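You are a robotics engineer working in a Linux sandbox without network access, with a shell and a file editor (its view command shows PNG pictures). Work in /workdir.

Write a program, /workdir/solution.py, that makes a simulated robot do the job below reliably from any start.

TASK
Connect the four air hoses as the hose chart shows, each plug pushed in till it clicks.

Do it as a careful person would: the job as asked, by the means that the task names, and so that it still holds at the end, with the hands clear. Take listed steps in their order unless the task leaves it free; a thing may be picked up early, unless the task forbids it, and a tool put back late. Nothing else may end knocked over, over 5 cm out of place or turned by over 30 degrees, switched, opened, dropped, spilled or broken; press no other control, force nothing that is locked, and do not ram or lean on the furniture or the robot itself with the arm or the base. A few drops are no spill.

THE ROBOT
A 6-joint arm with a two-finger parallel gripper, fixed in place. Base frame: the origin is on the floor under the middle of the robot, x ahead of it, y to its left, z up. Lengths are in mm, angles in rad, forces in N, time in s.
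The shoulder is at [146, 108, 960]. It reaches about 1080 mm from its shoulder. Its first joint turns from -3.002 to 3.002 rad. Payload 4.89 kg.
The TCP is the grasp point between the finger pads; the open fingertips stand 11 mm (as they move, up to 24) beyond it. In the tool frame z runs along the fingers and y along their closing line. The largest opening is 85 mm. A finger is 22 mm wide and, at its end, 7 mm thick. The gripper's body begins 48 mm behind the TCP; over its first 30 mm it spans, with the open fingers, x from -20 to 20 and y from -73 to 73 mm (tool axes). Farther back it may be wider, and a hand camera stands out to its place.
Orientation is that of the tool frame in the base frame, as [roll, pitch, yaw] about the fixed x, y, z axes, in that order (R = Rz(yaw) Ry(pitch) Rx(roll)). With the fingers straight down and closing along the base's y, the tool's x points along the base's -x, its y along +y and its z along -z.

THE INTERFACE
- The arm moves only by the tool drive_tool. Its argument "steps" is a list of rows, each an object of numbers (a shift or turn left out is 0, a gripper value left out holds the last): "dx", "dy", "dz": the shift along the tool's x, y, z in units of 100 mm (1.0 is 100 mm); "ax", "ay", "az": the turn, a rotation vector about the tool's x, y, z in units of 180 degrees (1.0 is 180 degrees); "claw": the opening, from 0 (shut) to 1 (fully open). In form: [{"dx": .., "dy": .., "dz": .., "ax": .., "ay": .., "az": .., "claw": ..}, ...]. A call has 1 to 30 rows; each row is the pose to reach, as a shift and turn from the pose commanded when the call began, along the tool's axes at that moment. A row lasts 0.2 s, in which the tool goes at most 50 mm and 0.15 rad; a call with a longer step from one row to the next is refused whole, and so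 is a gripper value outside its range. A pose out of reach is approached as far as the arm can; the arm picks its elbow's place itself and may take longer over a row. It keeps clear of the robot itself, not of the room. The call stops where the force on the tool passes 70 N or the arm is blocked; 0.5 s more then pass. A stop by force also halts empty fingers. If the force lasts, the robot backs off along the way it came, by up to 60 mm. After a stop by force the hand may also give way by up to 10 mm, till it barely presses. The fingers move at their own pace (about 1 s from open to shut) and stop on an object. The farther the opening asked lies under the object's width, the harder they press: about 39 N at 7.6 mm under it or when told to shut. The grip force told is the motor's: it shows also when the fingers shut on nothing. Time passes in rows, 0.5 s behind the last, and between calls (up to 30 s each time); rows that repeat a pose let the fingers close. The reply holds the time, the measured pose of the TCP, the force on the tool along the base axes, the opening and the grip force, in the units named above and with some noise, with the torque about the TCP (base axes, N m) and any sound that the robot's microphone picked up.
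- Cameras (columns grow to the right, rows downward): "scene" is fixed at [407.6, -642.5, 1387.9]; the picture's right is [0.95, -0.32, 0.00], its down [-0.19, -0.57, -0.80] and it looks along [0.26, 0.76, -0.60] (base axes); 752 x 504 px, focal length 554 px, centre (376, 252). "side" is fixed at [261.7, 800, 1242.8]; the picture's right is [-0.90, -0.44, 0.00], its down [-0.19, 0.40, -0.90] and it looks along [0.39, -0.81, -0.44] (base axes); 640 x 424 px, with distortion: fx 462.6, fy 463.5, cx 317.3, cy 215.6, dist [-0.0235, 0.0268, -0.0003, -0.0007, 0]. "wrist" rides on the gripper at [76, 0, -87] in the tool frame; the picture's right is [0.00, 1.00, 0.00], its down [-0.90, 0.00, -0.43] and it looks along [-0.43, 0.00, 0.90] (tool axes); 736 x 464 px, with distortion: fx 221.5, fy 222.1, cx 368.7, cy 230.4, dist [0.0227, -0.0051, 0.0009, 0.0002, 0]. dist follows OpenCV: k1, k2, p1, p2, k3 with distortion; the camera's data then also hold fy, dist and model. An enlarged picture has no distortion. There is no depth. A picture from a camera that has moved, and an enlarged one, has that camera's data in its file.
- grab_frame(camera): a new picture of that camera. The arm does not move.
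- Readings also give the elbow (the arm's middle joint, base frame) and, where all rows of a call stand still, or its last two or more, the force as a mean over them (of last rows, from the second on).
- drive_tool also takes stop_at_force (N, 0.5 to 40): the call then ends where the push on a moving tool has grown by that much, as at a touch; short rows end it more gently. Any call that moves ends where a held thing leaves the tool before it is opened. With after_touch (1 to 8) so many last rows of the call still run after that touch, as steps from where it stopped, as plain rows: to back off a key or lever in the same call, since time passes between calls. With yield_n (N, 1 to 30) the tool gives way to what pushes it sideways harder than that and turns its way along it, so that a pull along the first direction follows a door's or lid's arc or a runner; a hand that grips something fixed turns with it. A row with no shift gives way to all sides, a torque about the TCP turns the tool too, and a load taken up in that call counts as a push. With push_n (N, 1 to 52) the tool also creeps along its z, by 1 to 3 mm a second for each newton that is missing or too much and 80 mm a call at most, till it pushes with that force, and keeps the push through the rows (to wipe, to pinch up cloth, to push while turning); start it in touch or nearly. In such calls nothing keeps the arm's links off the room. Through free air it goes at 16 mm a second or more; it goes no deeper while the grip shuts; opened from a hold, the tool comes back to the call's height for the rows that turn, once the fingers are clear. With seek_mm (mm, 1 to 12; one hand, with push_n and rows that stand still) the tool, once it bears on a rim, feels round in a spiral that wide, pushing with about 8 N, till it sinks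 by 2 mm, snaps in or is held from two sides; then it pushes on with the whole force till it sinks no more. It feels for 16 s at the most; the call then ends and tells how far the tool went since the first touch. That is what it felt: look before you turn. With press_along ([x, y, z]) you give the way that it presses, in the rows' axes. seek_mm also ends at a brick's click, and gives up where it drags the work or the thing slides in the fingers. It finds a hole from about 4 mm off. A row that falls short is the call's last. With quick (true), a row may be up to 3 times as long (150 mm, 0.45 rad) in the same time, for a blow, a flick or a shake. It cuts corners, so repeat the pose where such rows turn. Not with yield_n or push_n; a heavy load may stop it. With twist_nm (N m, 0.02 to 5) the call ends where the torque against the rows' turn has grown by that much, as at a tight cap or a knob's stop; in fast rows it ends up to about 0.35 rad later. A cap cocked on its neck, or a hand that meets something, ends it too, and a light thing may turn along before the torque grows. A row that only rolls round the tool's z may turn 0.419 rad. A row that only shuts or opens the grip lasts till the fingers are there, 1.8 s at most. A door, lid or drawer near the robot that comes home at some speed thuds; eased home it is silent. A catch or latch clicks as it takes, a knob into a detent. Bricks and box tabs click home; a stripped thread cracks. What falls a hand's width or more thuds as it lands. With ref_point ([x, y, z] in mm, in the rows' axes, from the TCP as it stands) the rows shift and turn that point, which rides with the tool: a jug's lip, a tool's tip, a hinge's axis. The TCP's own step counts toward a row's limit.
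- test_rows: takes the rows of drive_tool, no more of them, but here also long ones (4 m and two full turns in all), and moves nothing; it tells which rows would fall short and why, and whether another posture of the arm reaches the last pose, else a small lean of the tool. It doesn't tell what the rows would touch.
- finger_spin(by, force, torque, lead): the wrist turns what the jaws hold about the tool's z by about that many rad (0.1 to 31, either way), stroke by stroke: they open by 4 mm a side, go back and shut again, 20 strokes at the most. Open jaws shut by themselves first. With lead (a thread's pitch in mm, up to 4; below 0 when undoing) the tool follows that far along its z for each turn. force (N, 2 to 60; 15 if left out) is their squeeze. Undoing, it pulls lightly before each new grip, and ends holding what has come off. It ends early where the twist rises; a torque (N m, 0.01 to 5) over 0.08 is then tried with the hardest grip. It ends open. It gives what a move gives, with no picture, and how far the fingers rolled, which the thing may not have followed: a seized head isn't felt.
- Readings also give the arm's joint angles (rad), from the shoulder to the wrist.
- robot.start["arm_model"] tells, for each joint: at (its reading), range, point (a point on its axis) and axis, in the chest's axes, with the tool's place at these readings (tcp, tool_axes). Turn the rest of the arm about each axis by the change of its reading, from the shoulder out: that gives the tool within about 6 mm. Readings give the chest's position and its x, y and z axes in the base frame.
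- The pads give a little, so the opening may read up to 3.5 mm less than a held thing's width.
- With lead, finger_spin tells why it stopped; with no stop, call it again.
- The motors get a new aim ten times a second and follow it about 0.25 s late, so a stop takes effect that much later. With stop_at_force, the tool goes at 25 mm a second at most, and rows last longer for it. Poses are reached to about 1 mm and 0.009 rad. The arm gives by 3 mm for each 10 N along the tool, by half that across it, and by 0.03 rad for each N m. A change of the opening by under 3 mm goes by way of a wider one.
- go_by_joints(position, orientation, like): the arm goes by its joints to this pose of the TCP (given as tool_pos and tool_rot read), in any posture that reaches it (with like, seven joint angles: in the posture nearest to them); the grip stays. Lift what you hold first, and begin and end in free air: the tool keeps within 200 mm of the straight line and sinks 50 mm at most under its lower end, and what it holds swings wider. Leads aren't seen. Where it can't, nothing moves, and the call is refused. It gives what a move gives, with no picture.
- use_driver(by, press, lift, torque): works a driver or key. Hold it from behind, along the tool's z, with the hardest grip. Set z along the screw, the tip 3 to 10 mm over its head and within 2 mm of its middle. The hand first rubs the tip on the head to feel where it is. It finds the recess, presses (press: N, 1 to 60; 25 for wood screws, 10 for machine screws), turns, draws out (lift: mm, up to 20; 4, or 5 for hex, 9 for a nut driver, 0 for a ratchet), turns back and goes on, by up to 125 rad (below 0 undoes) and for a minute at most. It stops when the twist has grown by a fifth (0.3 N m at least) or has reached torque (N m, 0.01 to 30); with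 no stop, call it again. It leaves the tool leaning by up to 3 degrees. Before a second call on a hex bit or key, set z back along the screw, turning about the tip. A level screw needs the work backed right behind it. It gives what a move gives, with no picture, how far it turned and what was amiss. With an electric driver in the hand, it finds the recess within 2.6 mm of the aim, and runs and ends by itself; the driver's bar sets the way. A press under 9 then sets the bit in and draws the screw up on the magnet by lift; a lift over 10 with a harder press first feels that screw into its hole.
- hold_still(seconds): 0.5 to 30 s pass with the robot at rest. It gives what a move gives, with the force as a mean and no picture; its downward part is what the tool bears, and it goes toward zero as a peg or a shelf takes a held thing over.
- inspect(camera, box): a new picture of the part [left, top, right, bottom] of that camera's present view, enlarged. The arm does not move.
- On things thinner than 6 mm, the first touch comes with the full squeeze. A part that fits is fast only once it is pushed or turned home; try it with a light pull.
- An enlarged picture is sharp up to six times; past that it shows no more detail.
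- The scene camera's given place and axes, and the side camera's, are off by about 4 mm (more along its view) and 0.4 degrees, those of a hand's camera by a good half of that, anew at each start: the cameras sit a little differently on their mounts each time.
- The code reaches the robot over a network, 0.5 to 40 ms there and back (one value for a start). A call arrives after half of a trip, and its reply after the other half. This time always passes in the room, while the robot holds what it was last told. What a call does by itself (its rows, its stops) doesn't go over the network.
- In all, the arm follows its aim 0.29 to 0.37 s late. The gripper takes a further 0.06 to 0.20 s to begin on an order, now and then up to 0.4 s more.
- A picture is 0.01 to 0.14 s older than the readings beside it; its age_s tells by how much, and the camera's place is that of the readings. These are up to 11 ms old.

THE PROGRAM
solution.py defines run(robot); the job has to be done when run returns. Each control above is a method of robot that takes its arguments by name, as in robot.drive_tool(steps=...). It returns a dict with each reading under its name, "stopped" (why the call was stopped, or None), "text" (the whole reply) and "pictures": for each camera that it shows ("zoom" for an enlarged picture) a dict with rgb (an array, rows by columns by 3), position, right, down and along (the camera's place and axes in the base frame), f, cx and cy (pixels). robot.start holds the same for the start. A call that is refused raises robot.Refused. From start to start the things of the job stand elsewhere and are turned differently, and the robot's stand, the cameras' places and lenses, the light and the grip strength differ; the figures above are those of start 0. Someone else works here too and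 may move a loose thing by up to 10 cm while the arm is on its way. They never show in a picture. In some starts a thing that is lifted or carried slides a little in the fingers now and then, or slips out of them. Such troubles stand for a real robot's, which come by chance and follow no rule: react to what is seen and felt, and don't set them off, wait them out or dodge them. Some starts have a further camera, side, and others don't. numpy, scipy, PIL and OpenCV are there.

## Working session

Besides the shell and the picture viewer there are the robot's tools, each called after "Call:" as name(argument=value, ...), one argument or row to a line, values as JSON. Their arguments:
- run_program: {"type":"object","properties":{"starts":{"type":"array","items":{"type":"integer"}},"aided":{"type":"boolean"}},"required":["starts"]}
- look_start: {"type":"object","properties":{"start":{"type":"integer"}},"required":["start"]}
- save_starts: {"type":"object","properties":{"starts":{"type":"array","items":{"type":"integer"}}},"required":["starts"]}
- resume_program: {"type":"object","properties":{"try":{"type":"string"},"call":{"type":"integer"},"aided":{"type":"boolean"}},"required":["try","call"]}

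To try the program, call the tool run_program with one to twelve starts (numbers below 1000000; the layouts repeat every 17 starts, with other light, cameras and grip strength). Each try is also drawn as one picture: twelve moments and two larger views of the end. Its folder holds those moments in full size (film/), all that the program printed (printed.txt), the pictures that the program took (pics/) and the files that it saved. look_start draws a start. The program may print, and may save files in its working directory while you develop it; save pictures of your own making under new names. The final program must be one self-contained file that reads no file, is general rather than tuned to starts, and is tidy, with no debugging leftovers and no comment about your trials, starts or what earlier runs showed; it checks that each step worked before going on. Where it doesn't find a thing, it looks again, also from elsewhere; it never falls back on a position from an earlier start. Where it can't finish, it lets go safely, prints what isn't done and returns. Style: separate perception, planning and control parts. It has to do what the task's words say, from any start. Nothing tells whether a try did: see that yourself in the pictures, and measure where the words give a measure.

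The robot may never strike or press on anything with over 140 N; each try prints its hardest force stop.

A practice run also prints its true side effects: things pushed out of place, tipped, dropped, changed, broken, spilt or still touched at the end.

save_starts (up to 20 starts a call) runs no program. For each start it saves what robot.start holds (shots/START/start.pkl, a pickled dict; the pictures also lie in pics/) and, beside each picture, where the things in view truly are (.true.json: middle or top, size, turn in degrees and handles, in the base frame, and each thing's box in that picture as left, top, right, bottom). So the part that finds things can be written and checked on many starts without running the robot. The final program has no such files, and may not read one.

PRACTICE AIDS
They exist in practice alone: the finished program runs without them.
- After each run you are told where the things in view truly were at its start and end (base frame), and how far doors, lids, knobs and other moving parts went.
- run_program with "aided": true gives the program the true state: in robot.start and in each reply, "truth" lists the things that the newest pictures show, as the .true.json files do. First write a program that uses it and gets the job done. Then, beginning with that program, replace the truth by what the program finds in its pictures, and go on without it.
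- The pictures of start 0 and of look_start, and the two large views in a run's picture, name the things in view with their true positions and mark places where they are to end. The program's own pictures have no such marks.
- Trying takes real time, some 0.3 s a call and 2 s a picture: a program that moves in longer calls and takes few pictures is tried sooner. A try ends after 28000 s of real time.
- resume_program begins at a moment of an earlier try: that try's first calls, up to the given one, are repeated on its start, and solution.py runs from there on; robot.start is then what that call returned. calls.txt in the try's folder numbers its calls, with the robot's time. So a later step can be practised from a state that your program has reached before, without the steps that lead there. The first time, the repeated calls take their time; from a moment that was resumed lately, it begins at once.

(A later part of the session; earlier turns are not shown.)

View /workdir/dev/s.jpg

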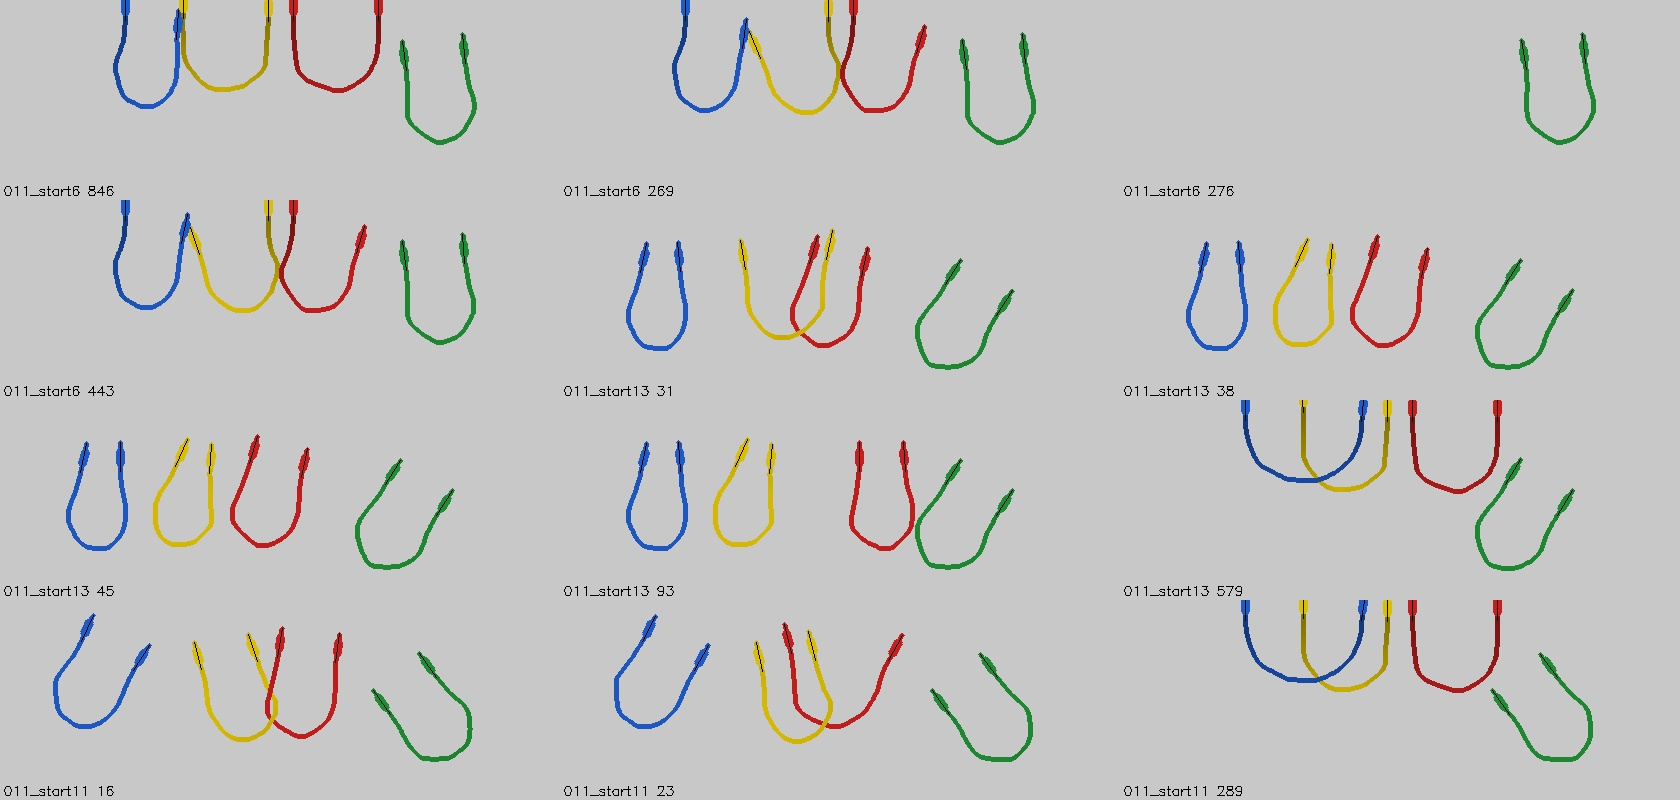

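```bash
cd /workdir/dev && wc -l src/*.py && cat src/0_head.py src/1_see.py
```

```text
   89 src/0_head.py
  146 src/1_see.py
  174 src/2_hoses.py
  126 src/3_fit.py
  218 src/4_plan.py
  317 src/5_ctrl.py
 1070 total
"""Connects four air hoses to a manifold, a regulator and three tools, as the hose chart shows.

The hand camera finds the sockets, which give the bench frame: its origin lies on the bench
top under the middle of the socket row, x points into the sockets, y to the left and z up.
Then the program goes round a loop: survey the hoses, choose one action, carry it out.
Lengths are in mm, angles in degrees and forces in N.
"""
from collections import Counter
from dataclasses import dataclass, field
from itertools import combinations

import cv2
import numpy as np
from scipy import ndimage
from scipy.optimize import least_squares
from scipy.sparse import coo_matrix
from scipy.sparse.csgraph import dijkstra
from scipy.spatial.transform import Rotation

# The sockets from left to right, and the hose chart: each hose's left and right socket.
SOCKETS = ("regulator", "stapler", "manifold IN", "manifold 1",
           "manifold 2", "manifold 3", "blow gun", "sprayer")
CHART = {"blue": ("regulator", "manifold IN"),
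         "yellow": ("stapler", "manifold 1"),
         "red": ("manifold 2", "blow gun"),
         "green": ("manifold 3", "sprayer")}

# The equipment. A plug is a coloured octagonal body between a steel nipple and a steel ferrule.
SOCKET_HEIGHT, BENCH_DEPTH = 45.0, 295.0
BODY_RADIUS, BODY_HALF, PLUG_HALF = 8.5, 15.0, 29.0
HOSE_RADIUS = 3.5
HUES = {"blue": (213, 18), "yellow": (50, 16), "red": (3, 16), "green": (136, 24)}
MANIFOLD_HUE = (234, 13)

# The hand.
CAMERA_IN_TOOL = np.array([76.0, 0.0, -87.0])
FINGERTIP = 24.0
FULL_OPENING = 85.0
GRIP_TILT = 12.0

AHEAD, LEFT, UP = np.eye(3)


# ======================================================================================
# Geometry
# ======================================================================================

def attitude(yaw=0.0, pitch=0.0, roll=0.0):
    """Axes whose x is turned left by yaw and raised by pitch."""
    return Rotation.from_euler("ZYX", [yaw, -pitch, roll], degrees=True).as_matrix()


def hand_axes(yaw=0.0, tilt=0.0):
    """Tool axes with the fingers pointing down, swung forward by tilt."""
    return attitude(yaw, tilt) @ np.diag([-1.0, 1.0, -1.0])


def bearing(direction):
    """Yaw and pitch of a direction."""
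    x, y, z = direction
    return np.degrees(np.arctan2(y, x)), np.degrees(np.arctan2(z, np.hypot(x, y)))


@dataclass
class Pose:
    """A place with three axes. A plug's x axis points to its nipple."""
    at: np.ndarray = field(default_factory=lambda: np.zeros(3))
    axes: np.ndarray = field(default_factory=lambda: np.eye(3))

    def __matmul__(self, inner):
        return Pose(self.outer(inner.at), self.axes @ inner.axes)

    def inverse(self):
        return Pose(-self.at @ self.axes, self.axes.T)

    def outer(self, points):
        return np.asarray(points) @ self.axes.T + self.at

    def inner(self, points):
        return (np.asarray(points) - self.at) @ self.axes

    def shifted(self, by):
        return Pose(self.at + by, self.axes)

    def nudged(self, change):
        """The pose after a shift and a turn (a rotation vector) along its own axes."""
        return self @ Pose(change[:3], Rotation.from_rotvec(change[3:], degrees=True).as_matrix())


# ======================================================================================
# Perception: pictures and colours
# ======================================================================================

class View:
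    """An enlarged picture of the hand camera, white-balanced on the grey things in it."""

    def __init__(self, picture, bench=Pose(), mount=Pose()):
        u, _, vt = np.linalg.svd(np.array([picture[k] for k in ("right", "down", "along")]).T)
        self.camera = bench.inverse() @ Pose(np.array(picture["position"], float), u @ vt) @ mount
        self.focal = picture["f"]
        self.centre = np.array([picture["cx"], picture["cy"]])
        rgb = cv2.GaussianBlur(np.asarray(picture["rgb"], np.float32) / 255, (0, 0), 0.6)
        brightest = rgb.max(axis=2)
        greyish = (rgb.min(axis=2) > 0.7 * brightest) & (brightest > 0.25)
        grey = np.median(rgb[greyish], axis=0) if greyish.any() else np.ones(3, np.float32)
        self.grey = grey.mean()
        self.rgb = rgb * self.grey / grey
        self.hue, self.saturation, self.value = cv2.split(cv2.cvtColor(self.rgb, cv2.COLOR_RGB2HSV))

    def project(self, points):
        local = self.camera.inner(points)
        return self.focal * local[..., :2] / local[..., 2:] + self.centre

    def ray(self, pixel):
        direction = self.camera.axes @ np.append((pixel - self.centre) / self.focal, 1.0)
        return direction / np.linalg.norm(direction)

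    def tint(self, hue):
        """How surely (0 to 1) each pixel has a strong colour of this (middle, spread) hue."""
        in_hue = np.abs((self.hue - hue[0] + 180) % 360 - 180) < hue[1]
        strong = np.clip((self.saturation - 0.25) / 0.25, 0, 1)
        return (in_hue * strong * (self.value > 0.07)).astype(np.float32)

    def onto_level(self, image, xs, ys, height, outside):
        """An image of this view as it falls on a level grid: a row for each x, a column for each y."""
        lens = np.array([[self.focal, 0, self.centre[0]], [0, self.focal, self.centre[1]], [0, 0, 1]])
        grid = np.array([(ys[1] - ys[0]) * LEFT, (xs[1] - xs[0]) * AHEAD,
                         np.array([xs[0], ys[0], height]) - self.camera.at]).T
        return cv2.warpPerspective(image, lens @ self.camera.axes.T @ grid, (len(ys), len(xs)),
                                   flags=cv2.INTER_LINEAR | cv2.WARP_INVERSE_MAP,
                                   borderValue=(outside,) * 4)


def triangulate(sightings):
    """The point nearest to the rays of some (view, pixel) pairs."""
    lhs, rhs = np.zeros((3, 3)), np.zeros(3)
    for view, pixel in sightings:
        ray = view.ray(pixel)
        across = np.eye(3) - np.outer(ray, ray)
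        lhs += across
        rhs += across @ view.camera.at
    return np.linalg.lstsq(lhs, rhs, rcond=None)[0]


# ======================================================================================
# Perception: sockets
# ======================================================================================

def manifold_pixel(view):
    """The middle of the dark blue manifold block in a view, or None."""
    mask = ((view.tint(MANIFOLD_HUE) > 0.99) & (view.value > 0.2)).astype(np.uint8)
    mask = cv2.morphologyEx(mask, cv2.MORPH_OPEN, np.ones((3, 3)))
    mask = cv2.morphologyEx(mask, cv2.MORPH_CLOSE, np.ones((7, 7)))
    count, _, stats, middles = cv2.connectedComponentsWithStats(mask)
    if count < 2 or stats[1:, cv2.CC_STAT_AREA].max() < 150:
        return None
    return middles[1 + np.argmax(stats[1:, cv2.CC_STAT_AREA])]


def bore_pixels(view):
    """The middles of the dark ellipses that are ringed by brass."""
    brass = (view.hue > 25) & (view.hue < 58) & (view.saturation > 0.33) & (view.value > 0.2)
    red = cv2.GaussianBlur(view.rgb[..., 0], (0, 0), 0.5)
    around = cv2.morphologyEx(red, cv2.MORPH_CLOSE, cv2.getStructuringElement(cv2.MORPH_ELLIPSE, (41, 41)))
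    labels, _ = ndimage.label(red < 0.58 * around)
    found = []
    for label, box in enumerate(ndimage.find_objects(labels), 1):
        if any(s.start < 10 or s.stop > size - 10 for s, size in zip(box, red.shape)):
            continue
        box = tuple(slice(s.start - 10, s.stop + 10) for s in box)
        spot = ndimage.binary_fill_holes(labels[box] == label)
        area = spot.sum()
        if not 25 < area < 1500:
            continue
        away, radius = ndimage.distance_transform_edt(~spot), np.sqrt(area / np.pi)
        ring = (away > 1 + 0.2 * radius) & (away <= 2 + 0.45 * radius)
        minor, major = np.linalg.eigvalsh(np.cov(np.argwhere(spot).T))
        elliptic = minor > 0.12 * major and area > 0.93 * 4 * np.pi * np.sqrt(minor * major)
        if elliptic and brass[box][ring].mean() > 0.75:
            dark, light = np.percentile(red[box][spot], 30), np.median(red[box][(away > 1) & (away <= 3)])
            weight = np.clip(((light - red[box]) / (light - dark) - 0.3) / 0.4, 0, 1) * (away <= 2)
            weight[ndimage.binary_erosion(spot, iterations=2)] = 1
            found.append(np.array(ndimage.center_of_mass(weight))[::-1] + [box[1].start, box[0].start])
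    return found


def group_bores(views, manifold):
    """The (view, pixel) sightings of each bore in the socket row, from left to right."""
    sightings = []
    for view in views:
        for pixel in bore_pixels(view):
            ray = view.ray(pixel)
            point = view.camera.at + ray * (manifold[2] - 15 - view.camera.at[2]) / ray[2]
            sightings.append((point, view, pixel))
    if not sightings:
        return []
    row_x = np.median([point[0] for point, _, _ in sightings])
    groups, last_y = [], np.inf
    for point, view, pixel in sorted(sightings, key=lambda s: -s[0][1]):
        if abs(point[0] - row_x) < 35:
            if last_y - point[1] > 20:
                groups.append([])
            groups[-1].append((view, pixel))
            last_y = point[1]
    return [group for group in groups if len(group) >= 2]


def adjust_bores(groups):
    """Fits the bores' places together with the camera's error on its mount."""
    def errors(unknown):
        mount = Pose().nudged(unknown[:6])
        misses = []
        for group, bore in zip(groups, unknown[6:].reshape(-1, 3)):
            for view, pixel in group:
                local = (view.camera @ mount).inner(bore)
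                misses.append((view.focal * local[:2] / local[2] + view.centre - pixel) / 0.25)
        return np.concatenate([*misses, unknown[:3] / 2.5, unknown[3:6] / 0.26])

    guess = np.concatenate([np.zeros(6), *map(triangulate, groups)])
    best = least_squares(errors, guess, loss="soft_l1").x
    return best[6:].reshape(-1, 3), Pose().nudged(best[:6])


def bench_frame(bores):
    """The bench frame and each socket's place in it, or None if the bores form no straight row."""
    middle = bores.mean(axis=0)
    skew = np.polyfit(bores[:, 1], bores[:, 0], 1)[0]
    bench = Pose(middle - SOCKET_HEIGHT * UP, attitude(-np.degrees(np.arctan(skew))))
    local = bench.inner(bores)
    on_row = local * LEFT + SOCKET_HEIGHT * UP
    if np.abs(local - on_row).max() > 2.5:
        return None
    return bench, dict(zip(SOCKETS, on_row))
```

```bash
cd /workdir/dev && cat src/2_hoses.py
```

```text
# ======================================================================================
# Perception: hoses
# ======================================================================================

GRID_X = np.arange(-400.0, -1.0, 2.0)
GRID_Y = np.arange(-560.0, 561.0, 2.0)
GRID_Z = np.arange(HOSE_RADIUS, 64.0, 2.5)
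LINE_STEP = 2.0
PLUG_ATTITUDES = np.array([attitude(yaw, pitch) for yaw in range(-180, 180, 4) for pitch in (-16, -8, 0, 8)])


@dataclass
class Hose:
    """A hose as seen: its two plugs and its middle line from nipple to nipple, the left end first."""
    colour: str
    plugs: list
    line: np.ndarray

    def leg(self, end):
        """The middle line, beginning at the nipple of this end."""
        return self.line[::-1] if end else self.line

    def turned_round(self):
        return Hose(self.colour, self.plugs[::-1], self.line[::-1])

    def radii(self):
        """The half thickness at each point of the line."""
        steps = np.arange(len(self.line))
        behind_plug = np.minimum(steps, steps[::-1]) * LINE_STEP - PLUG_HALF
        return np.select([np.abs(behind_plug) <= BODY_HALF - 4, behind_plug <= PLUG_HALF],
                         [BODY_RADIUS, 5.0], HOSE_RADIUS)


def colour_evidence(view):
    """Two images with a channel per hose: how hose-like and how plug-like each pixel is.

    Both are positive on the hose's own colour, negative on the background, and about
    zero where another hose may hide it.
    """
    lit = view.value > 0.52 * view.grey  # the floor beyond the bench is a dark green
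    masks = np.dstack([lit & (view.tint(hue) > 0.5) for hue in HUES.values()])
    masks = cv2.morphologyEx(masks.astype(np.uint8), cv2.MORPH_CLOSE, np.ones((3, 3)))
    others = masks.max(axis=2, keepdims=True) - masks
    signed = (2.0 * masks + others - 1).astype(np.float32)
    per_mm = view.focal * -view.camera.axes[2, 2] / view.camera.at[2]
    return [cv2.GaussianBlur(signed, (0, 0), blur * per_mm) for blur in (1.8, 4.5)]


def evidence_volumes(views):
    """The views' mean evidence in the space over the bench: [hose- or plug-like, colour, z, x, y]."""
    shape = (len(GRID_Z), len(GRID_X), len(GRID_Y))
    total = np.zeros((2, *shape, len(HUES)), np.float32)
    count = np.zeros(shape, np.float32)
    for view in views:
        images = colour_evidence(view)
        usable = np.zeros(view.hue.shape, np.float32)
        usable[2:int(view.centre[1] + 0.115 * view.focal), 2:-2] = 1  # the fingers hide the rest
        for level, height in enumerate(GRID_Z):
            seen = view.onto_level(usable, GRID_X, GRID_Y, height, 0.0)
            count[level] += seen
            for kind, image in enumerate(images):
                total[kind, level] += seen[..., None] * view.onto_level(image, GRID_X, GRID_Y, height, 0.0)
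    return np.moveaxis(total / np.maximum(count, 2)[..., None], -1, 1)


def sample(volume, points):
    """A volume's values at some points."""
    cells = [(points[..., axis] - grid[0]) / (grid[1] - grid[0])
             for axis, grid in ((2, GRID_Z), (0, GRID_X), (1, GRID_Y))]
    return ndimage.map_coordinates(volume, cells, order=1, mode="nearest")


def rough_plug(hose_like, middle):
    """The pose near a point that best shows a coloured body, a steel gap and then hose."""
    weighted = [(s, side, 1 / 3) for s in (-11, 0, 11) for side in (-5, 0, 5)]
    weighted += [(s, 0, 1.0) for s in (-34, -40)] + [(s, 0, -0.5) for s in (-22, 22)]
    weighted += [(s, side, -0.25) for s in (-8, 8) for side in (-12, 12)]
    along, across, weight = np.array(weighted).T
    shifts = np.arange(-6, 7, 2.0)
    axes = PLUG_ATTITUDES[middle[0] - 40 * PLUG_ATTITUDES[:, 0, 0] < -15]
    template = (along + shifts[:, None])[..., None] * AHEAD + across[:, None] * LEFT
    scores = sample(hose_like, middle + np.einsum("aij,spj->aspi", axes, template)) @ weight
    turn, shift = np.unravel_index(scores.argmax(), scores.shape)
    return Pose(middle + shifts[shift] * axes[turn, :, 0], axes[turn]), scores.max() / np.abs(weight).sum()


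def find_plugs(hose_like, plug_like):
    """The two best plugs of one colour; fewer if there are no two."""
    best = plug_like.max(axis=0)
    standing_out = (best == ndimage.maximum_filter(best, size=9)) & (best > 0.15)
    peaks = np.argwhere(standing_out & (GRID_X > -BENCH_DEPTH)[:, None])
    candidates = []
    for i, j in sorted(peaks, key=lambda cell: -best[tuple(cell)])[:8]:
        middle = np.array([GRID_X[i], GRID_Y[j], GRID_Z[np.argmax(plug_like[:, i, j])]])
        candidates.append(rough_plug(hose_like, middle))
    plugs = []
    for pose, likeness in sorted(candidates, key=lambda candidate: -candidate[1]):
        if likeness > 0.45 and all(np.linalg.norm(pose.at - plug.at) > 16 for plug in plugs):
            plugs.append(pose)
    return sorted(plugs[:2], key=lambda plug: -plug.at[1])


def cheapest_path(cost, start, goal):
    """The cells of the cheapest way through a grid of costs."""
    index = np.arange(cost.size).reshape(cost.shape)
    pairs = [(index[:, :-1], index[:, 1:], 1), (index[:-1], index[1:], 1),
             (index[:-1, :-1], index[1:, 1:], 2 ** 0.5), (index[:-1, 1:], index[1:, :-1], 2 ** 0.5)]
    here, there = (np.concatenate([pair[k].ravel() for pair in pairs]) for k in (0, 1))
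    lengths = np.concatenate([np.full(pair[0].size, pair[2]) for pair in pairs])
    graph = coo_matrix((lengths * (cost.flat[here] + cost.flat[there]), (here, there)), (cost.size,) * 2)
    _, previous = dijkstra(graph, directed=False, indices=index[goal], return_predecessors=True)
    path = [index[start]]
    while previous[path[-1]] >= 0:
        path.append(previous[path[-1]])
    return np.unravel_index(path, cost.shape)


def trace_line(hose_like, plugs):
    """A hose's middle line from nipple to nipple, in even steps."""
    ends = [plug.outer(-PLUG_HALF * AHEAD) for plug in plugs]
    cells = [(np.abs(GRID_X - x).argmin(), np.abs(GRID_Y - y).argmin()) for x, y, _ in ends]
    best = hose_like.max(axis=0)
    i, j = cheapest_path(np.exp(-3.0 * best), *cells)
    heights = GRID_Z[hose_like[:, i, j].argmax(axis=0)]
    sure = best[i, j] > 0.6
    sure[[0, -1]] = True
    heights[[0, -1]] = ends[0][2], ends[1][2]
    steps = np.arange(len(i))
    heights = np.interp(steps, steps[sure], ndimage.median_filter(heights[sure], 7, mode="nearest"))
    line = ndimage.gaussian_filter1d(np.column_stack([GRID_X[i], GRID_Y[j], heights]), 2, axis=0, mode="nearest")
    line = np.vstack([plugs[0].outer(PLUG_HALF * AHEAD), ends[0], line[3:-3],
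                      ends[1], plugs[1].outer(PLUG_HALF * AHEAD)])
    run = np.append(0, np.cumsum(np.linalg.norm(np.diff(line, axis=0), axis=1)))
    return np.column_stack([np.interp(np.arange(0, run[-1] + 1, LINE_STEP), run, column) for column in line.T])


def find_hoses(views):
    """The hoses of which both plugs are seen, by colour."""
    hoses = {}
    for colour, hose_like, plug_like in zip(HUES, *evidence_volumes(views)):
        plugs = find_plugs(hose_like, plug_like)
        if len(plugs) == 2:
            hoses[colour] = Hose(colour, plugs, trace_line(hose_like, plugs))
    return hoses


@dataclass
class Crossing:
    """A place where one hose passes over another; upper_end is the upper one's end nearer to it."""
    at: np.ndarray
    upper: str
    lower: str
    upper_end: int
    lower_end: int


def find_crossings(first, second):
    """Where two hoses cross, the crossing nearest to the sockets first."""
    def cross(a, b):
        return a[..., 0] * b[..., 1] - a[..., 1] * b[..., 0]

    a, b = first.line, second.line
    step_a, step_b, gap = np.diff(a, axis=0)[:, None], np.diff(b, axis=0)[None], b[None, :-1] - a[:-1, None]
    area = cross(step_a, step_b) + 1e-9
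    along_a, along_b = cross(gap, step_b) / area, cross(gap, step_a) / area
    crossings = []
    for i, j in np.argwhere((along_a >= 0) & (along_a < 1) & (along_b >= 0) & (along_b < 1)):
        if abs(a[i, 2] - b[j, 2]) > 2.5:
            sides = [(first.colour, int(i > len(a) / 2)), (second.colour, int(j > len(b) / 2))]
            (upper, upper_end), (lower, lower_end) = sides if a[i, 2] > b[j, 2] else sides[::-1]
            crossings.append(Crossing(a[i], upper, lower, upper_end, lower_end))
    return sorted(crossings, key=lambda crossing: -crossing.at[0])
```

```bash
cd /workdir/dev && cat src/3_fit.py src/4_plan.py
```

```text
# ======================================================================================
# Perception: the exact pose of one plug
# ======================================================================================

def rings(corners, *stations):
    """Corner points of a solid round the x axis, from its (x, radius) stations."""
    angles = (np.arange(corners) + 0.5) * 2 * np.pi / corners
    return np.array([[x, r * np.cos(a), r * np.sin(a)] for x, r in stations for a in angles])


# The parts of a plug along its axis, each with whether it has the hose's colour.
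PLUG_PARTS = ((rings(12, (-38, HOSE_RADIUS), (-PLUG_HALF, HOSE_RADIUS)), 1.0),
              (rings(12, (-PLUG_HALF, 5.0), (-BODY_HALF, 5.4)), 0.0),
              (rings(8, (-14.7, 8.8), (-14.2, 9.3), (14.2, 9.3), (14.7, 8.8)), 1.0),
              (rings(12, (BODY_HALF, 3.5), (PLUG_HALF - 1, 3.5)), 0.0))


def hull_distance(corners, pixels):
    """About how far each pixel lies outside the convex hull of some corners."""
    hull = corners[cv2.convexHull(corners.astype(np.float32), returnPoints=False)[:, 0]]
    edges = np.roll(hull, -1, axis=0) - hull
    normals = np.column_stack([edges[:, 1], -edges[:, 0]]) / (np.linalg.norm(edges, axis=1)[:, None] + 1e-9)
    return (pixels @ normals.T - (normals * hull).sum(axis=1)).max(axis=-1)


class PlugPatch:
    """The part of a view round a plug, to be compared with the plug drawn in some pose."""

    def __init__(self, view, colour, guess, ignored):
        self.view = view
        per_mm = view.focal / view.camera.inner(guess.at)[2]
        self.step = max(1, round(0.45 * per_mm))
        self.cells_per_mm = per_mm / self.step
        outline = view.project(guess.outer(rings(8, (-PLUG_HALF - 2, 9), (-22, 15), (22, 15))))
        low = np.maximum(outline.min(axis=0).astype(int), 0)
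        high = np.minimum(outline.max(axis=0).astype(int), view.hue.shape[::-1])
        us, vs = np.meshgrid(*(np.arange(a, b, self.step) for a, b in zip(low, high)))
        self.pixels = np.dstack([us, vs]).astype(float)
        tints = {name: cv2.GaussianBlur(view.tint(hue), (0, 0), 0.4 * self.step)[vs, us]
                 for name, hue in HUES.items()}
        self.seen = tints.pop(colour)
        self.counts = (hull_distance(outline, self.pixels) < 0) & (sum(tints.values()) < 0.1)
        for solid in ignored:
            self.counts &= hull_distance(view.project(solid), self.pixels) > 0

    def drawn(self, pose):
        """The plug's colour as it would show, with the parts nearer to the camera drawn last."""
        camera_x = pose.inner(self.view.camera.at)[0]
        image = np.zeros(self.seen.shape)
        for corners, coloured in sorted(PLUG_PARTS, key=lambda part: -np.abs(part[0][:, 0] - camera_x).mean()):
            outside = hull_distance(self.view.project(pose.outer(corners)), self.pixels)
            image += np.clip(0.5 - outside / self.step, 0, 1) * (coloured - image)
        return image

    def difference(self, pose, blur):
        wrong = (self.drawn(pose) - self.seen) * self.counts
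        return cv2.GaussianBlur(wrong, (0, 0), blur * self.cells_per_mm).ravel()

    def agreement(self, pose):
        """The overlap of drawn and seen colour, from 0 to 1."""
        drawn, seen = self.drawn(pose)[self.counts], self.seen[self.counts]
        return np.minimum(drawn, seen).sum() / max(np.maximum(drawn, seen).sum(), 1.0)


def in_picture(view, point):
    pixel = view.project(point)
    return 30 < pixel[0] < view.hue.shape[1] - 30 and 30 < pixel[1] < view.hue.shape[0] - 30


def fit_plug(views, colour, guess, spread, ignored=()):
    """Refines a plug's pose, and tells how well the first view then agrees with it.

    spread says how far the guess may be off along and about its axes; ignored lists convex
    solids that may hide the plug or have its colour.
    """
    if not in_picture(views[0], guess.at):
        return guess, 0.0
    patches = [PlugPatch(view, colour, guess, ignored) for view in views if in_picture(view, guess.at)]

    def errors(scaled, blur):
        pose = guess.nudged(scaled * spread)
        return np.concatenate([*(patch.difference(pose, blur) for patch in patches), 0.25 * scaled])

    scaled = np.zeros(6)
    for blur in (2.0, 0.6):
        scaled = least_squares(errors, scaled, args=(blur,), max_nfev=12, xtol=1e-2,
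                               jac=lambda at, b: slopes(errors, at, b)).x
    pose = guess.nudged(scaled * spread)
    return pose, patches[0].agreement(pose)


def slopes(errors, at, blur):
    here = errors(at, blur)
    return np.column_stack([(errors(at + step, blur) - here) / 0.02 for step in 0.02 * np.eye(len(at))])


def block(xs, ys, zs):
    return np.array([[x, y, z] for x in xs for y in ys for z in zs], float)


def fit_lying_plug(views, colour, guess):
    """The pose of a loose plug, or None if the first view doesn't show it there."""
    pose, agreement = fit_plug(views, colour, guess, np.array([4, 4, 4, 15, 10, 10]))
    if agreement < 0.7 or np.linalg.norm(pose.at - guess.at) > 8:
        return None
    return Pose(pose.at, attitude(*bearing(pose.axes[:, 0])))


def fit_held_plug(view, colour, tool, expected):
    """The pose of the plug between the fingers, or None if it isn't seen there.

    One view can't tell a shift along the plug from one up or down; both show as the former.
    """
    fingers = [tool.outer(block((-11, 11), (7 * side, 30 * side), (-15, FINGERTIP))) for side in (1, -1)]
    pose, agreement = fit_plug([view], colour, expected, np.array([5, 0.7, 0.05, 15, 10, 1]), fingers)
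    return Pose(pose.at, attitude(*bearing(pose.axes[:, 0]))) if agreement > 0.65 else None


def seating_gap(view, colour, socket):
    """How far a plug stands out from its socket, or None if it isn't seen there."""
    brass = socket + block((-1, 25), (-14, 14), (-12, 12))
    home = Pose(socket - BODY_HALF * AHEAD)
    pose, agreement = fit_plug([view], colour, home, np.array([5, 0.7, 0.05, 15, 0.5, 2]), [brass])
    return home.at[0] - pose.at[0] if agreement > 0.6 else None


# ======================================================================================
# Planning
# ======================================================================================

# A connected hose hangs in the air, and a plug holds only a light pull. In this order no plug
# has to be carried across a hanging hose, and none comes to lie under one.
ORDER = ("manifold 1", "manifold 2", "regulator", "manifold IN",
         "stapler", "sprayer", "manifold 3", "blow gun")
END_FOR = {socket: (colour, end) for colour, pair in CHART.items() for end, socket in enumerate(pair)}

# Each hose's side of the bench (+1 is left), and how far out its plugs must lie while it is loose.
LANES = {"blue": (1, 250.0), "yellow": (1, 25.0), "red": (-1, 25.0), "green": (-1, 250.0)}
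# How far out a plug lies best while it waits for its socket.
WAITING = {"manifold 1": 40.0, "manifold 2": -40.0, "stapler": 135.0, "blow gun": -135.0,
           "manifold IN": 255.0, "manifold 3": -255.0, "regulator": 380.0, "sprayer": -380.0}
LANE_X, WAITING_X, FARTHEST_Y = -115.0, -85.0, 505.0
PLUG_SPACING = 120.0
BODY_OPENING, HOSE_OPENING = 27.0, 18.0
SHIFTS_PER_PLUG, TRIES_PER_SOCKET = 7, 8


@dataclass
class Shift:
    """Lay a plug down elsewhere. It is held by its body, or by the hose where behind isn't 0."""
    colour: str
    plug: Pose
    handle: Pose
    behind: float
    goal: np.ndarray
    height: float


@dataclass
class Connect:
    """Push a plug into a socket, after carrying it there at this height."""
    colour: str
    plug: Pose
    socket: str
    height: float


class Scene:
    """One survey of the bench, with what follows from it."""

    def __init__(self, hoses, sockets):
        self.hoses, self.sockets, self.filled = dict(hoses), sockets, set()
        for colour, hose in hoses.items():
            for end, socket in enumerate(CHART[colour]):
                for index, plug in enumerate(hose.plugs):
                    if np.all(np.abs(plug.at - sockets[socket]) < [29, 7, 8]):
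                        self.filled.add(socket)
                        self.hoses[colour] = hose if index == end else hose.turned_round()
        self.crossings = [crossing for pair in combinations(self.hoses.values(), 2)
                          for crossing in find_crossings(*pair)]

    def plug(self, colour, end):
        return self.hoses[colour].plugs[end]

    def is_loose(self, colour):
        return colour in self.hoses and not self.filled & set(CHART[colour])

    def lies_on(self, upper, lower):
        return any((c.upper, c.lower) == (upper, lower) for c in self.crossings)

    def obstacles(self, colour, end):
        """Points with radii: the other hoses, this hose beyond its leg, and the row of fittings."""
        row = np.outer(np.arange(-340, 341, 4.0), LEFT)
        groups = [(row + [3, 0, 55], np.full(len(row), 3.0)), (row + [20, 0, 110], np.full(len(row), 3.0))]
        for hose in self.hoses.values():
            own_leg = int(190 / LINE_STEP) if hose.colour == colour else 0
            groups.append((hose.leg(end)[own_leg:], hose.radii()[own_leg:]))
        return (np.concatenate(parts) for parts in zip(*groups))

    def clearance(self, colour, end, handle, opening):
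        """The room that the fingers have on their way down to a handle."""
        points, radii = self.obstacles(colour, end)
        level = Pose(handle.at * [1, 1, 0], attitude(bearing(handle.axes[:, 0])[0]))
        along, across, height = level.inner(points).T
        over_tips = height + radii - max(handle.at[2] - 6, 1)
        half_width = opening / 2 + np.interp(over_tips, [2, 8, 35, 72], [7.5, 14, 14, 36])
        beside = np.abs(across) - half_width
        beyond = np.maximum(along - 11, -11 - 0.22 * over_tips - along)
        return np.min(np.where(over_tips > 0, np.maximum(beside, beyond) - radii, np.inf))

    def can_grip_body(self, colour, end):
        return self.clearance(colour, end, self.plug(colour, end), BODY_OPENING) > 1

    def handles(self, colour, end):
        """Where an end can be gripped, as (pose, distance behind the plug), the best first."""
        if self.can_grip_body(colour, end):
            yield self.plug(colour, end), 0.0
        leg = self.hoses[colour].leg(end)
        for behind in np.arange(42.0, 125.0, 8.0):
            k = int((PLUG_HALF + behind) / LINE_STEP)
            handle = Pose(leg[k], attitude(bearing(leg[k - 5] - leg[k + 5])[0]))
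            if self.clearance(colour, end, handle, HOSE_OPENING) > 2:
                yield handle, behind

    def height_to_clear(self, colour, start, goal):
        """The height at which a carried plug passes over the other hoses on a straight way."""
        way = np.linspace(start[:2], goal[:2], 40)
        tops = [0.0]
        for hose in self.hoses.values():
            if hose.colour != colour:
                near = np.linalg.norm(hose.line[:, None, :2] - way, axis=2).min(axis=1) < 35
                tops.extend((hose.line[:, 2] + hose.radii())[near])
        return max(tops) + 22


class Planner:
    """Chooses the next action. A wish is (colour, end, x, y): that plug should lie there."""

    def __init__(self):
        self.shifts, self.tries = Counter(), Counter()

    def next_action(self, scene):
        """Tidies the loose hoses first and then fills the sockets in order; None if nothing is left to try."""
        due = [socket for socket in ORDER if socket not in scene.filled
               and END_FOR[socket][0] in scene.hoses and self.tries[socket] < TRIES_PER_SOCKET]
        if not due:
            return None
        wishes = [*unhooking(scene), *separating(scene), *lane_keeping(scene), *waiting(scene, due[0])]
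        action = self.first_shift(scene, wishes)
        for socket in due:
            action = action or self.connection(scene, socket) or self.first_shift(scene, self.freeing(scene, socket))
        return action

    def first_shift(self, scene, wishes):
        for colour, end, x, y in wishes:
            plug = scene.plug(colour, end)
            goal = np.array([x, np.clip(y, -FARTHEST_Y, FARTHEST_Y), BODY_RADIUS])
            if self.shifts[colour, end] < SHIFTS_PER_PLUG and np.linalg.norm(goal - plug.at) > 10:
                for handle, behind in scene.handles(colour, end):
                    self.shifts[colour, end] += 1
                    height = max(scene.height_to_clear(colour, plug.at, goal), 30) + 0.15 * behind
                    return Shift(colour, plug, handle, behind, goal, height)
        return None

    def connection(self, scene, socket):
        colour, end = END_FOR[socket]
        if not scene.can_grip_body(colour, end):
            return None
        self.tries[socket] += 1
        plug = scene.plug(colour, end)
        height = scene.height_to_clear(colour, plug.at, scene.sockets[socket] - 65 * AHEAD)
        return Connect(colour, plug, socket, max(height, SOCKET_HEIGHT))

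    def freeing(self, scene, socket):
        """A plug without room for the fingers and its neighbours go to their waiting places, in turn."""
        wanted = scene.plug(*END_FOR[socket]).at
        near = [name for name in SOCKETS if name not in scene.filled and END_FOR[name][0] in scene.hoses
                and np.linalg.norm(scene.plug(*END_FOR[name]).at - wanted) < 90]
        for name in sorted(near, key=lambda name: self.shifts[END_FOR[name]]):
            yield *END_FOR[name], WAITING_X, WAITING[name]


def loose_pairs(scene):
    """The crossings of each two loose hoses that have any."""
    for pair in combinations(filter(scene.is_loose, CHART), 2):
        crossings = [c for c in scene.crossings if {c.upper, c.lower} == set(pair)]
        if crossings:
            yield crossings


def unhooking(scene):
    """Where two hoses wind round each other, the plug on top is laid back across the other."""
    for crossings in loose_pairs(scene):
        first = crossings[0]
        if any(c.upper != first.upper for c in crossings):
            upper, lower = scene.plug(first.upper, first.upper_end), scene.plug(first.lower, first.lower_end)
            side = np.sign(lower.at[1] - upper.at[1])
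            yield first.upper, first.upper_end, min(upper.at[0], WAITING_X), lower.at[1] + 50 * side


def separating(scene):
    """A hose that lies on another is taken off it, toward its own side of that one."""
    colours = list(CHART)
    for crossings in loose_pairs(scene):
        upper, lower = crossings[-1].upper, crossings[-1].lower
        side = 1 if colours.index(upper) < colours.index(lower) else -1
        yield from making_way(scene, upper, side, np.max(side * scene.hoses[lower].line[:, 1]) + 30, True)


def lane_keeping(scene):
    for colour, (side, limit) in LANES.items():
        if scene.is_loose(colour):
            yield from making_way(scene, colour, side, limit)


def making_way(scene, colour, side, limit, overlapping=False):
    """The wishes that bring a loose hose out to one side beyond a limit, its neighbours there first."""
    trailing, leading = sorted((0, 1), key=lambda end: side * scene.plug(colour, end).at[1])
    inner, outer = (side * scene.plug(colour, end).at[1] for end in (trailing, leading))
    if inner >= limit and not overlapping:
        return
    target = max(limit + 15, inner + 25 * overlapping)
    row = list(CHART)[::-side]
    for neighbour in row[row.index(colour) + 1:][:1]:
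        if scene.is_loose(neighbour) and not scene.lies_on(colour, neighbour):
            yield from making_way(scene, neighbour, side, target + PLUG_SPACING + 45)
    if any(c.lower == colour and not scene.is_loose(c.upper) for c in scene.crossings):
        yield colour, leading, LANE_X, side * max(target + 200, outer + 40)  # drags it out from under
        return
    spread = (colour, leading, LANE_X, side * min(target + PLUG_SPACING, inner + 180))
    follow = (colour, trailing, LANE_X, side * target)
    yield from (spread, follow) if outer < min(target + 85, inner + 150) else (follow, spread)


def waiting(scene, next_socket):
    """An inner hose's free plug has to lie where the outer hose's loop will leave it open."""
    for socket in ("stapler", "blow gun"):
        colour, end = END_FOR[socket]
        if colour in scene.hoses and not scene.is_loose(colour) and socket not in scene.filled | {next_socket}:
            x, y, _ = scene.plug(colour, end).at
            if abs(y - WAITING[socket]) > 16 or x < WAITING_X - 35:
                yield colour, end, WAITING_X, WAITING[socket]
```

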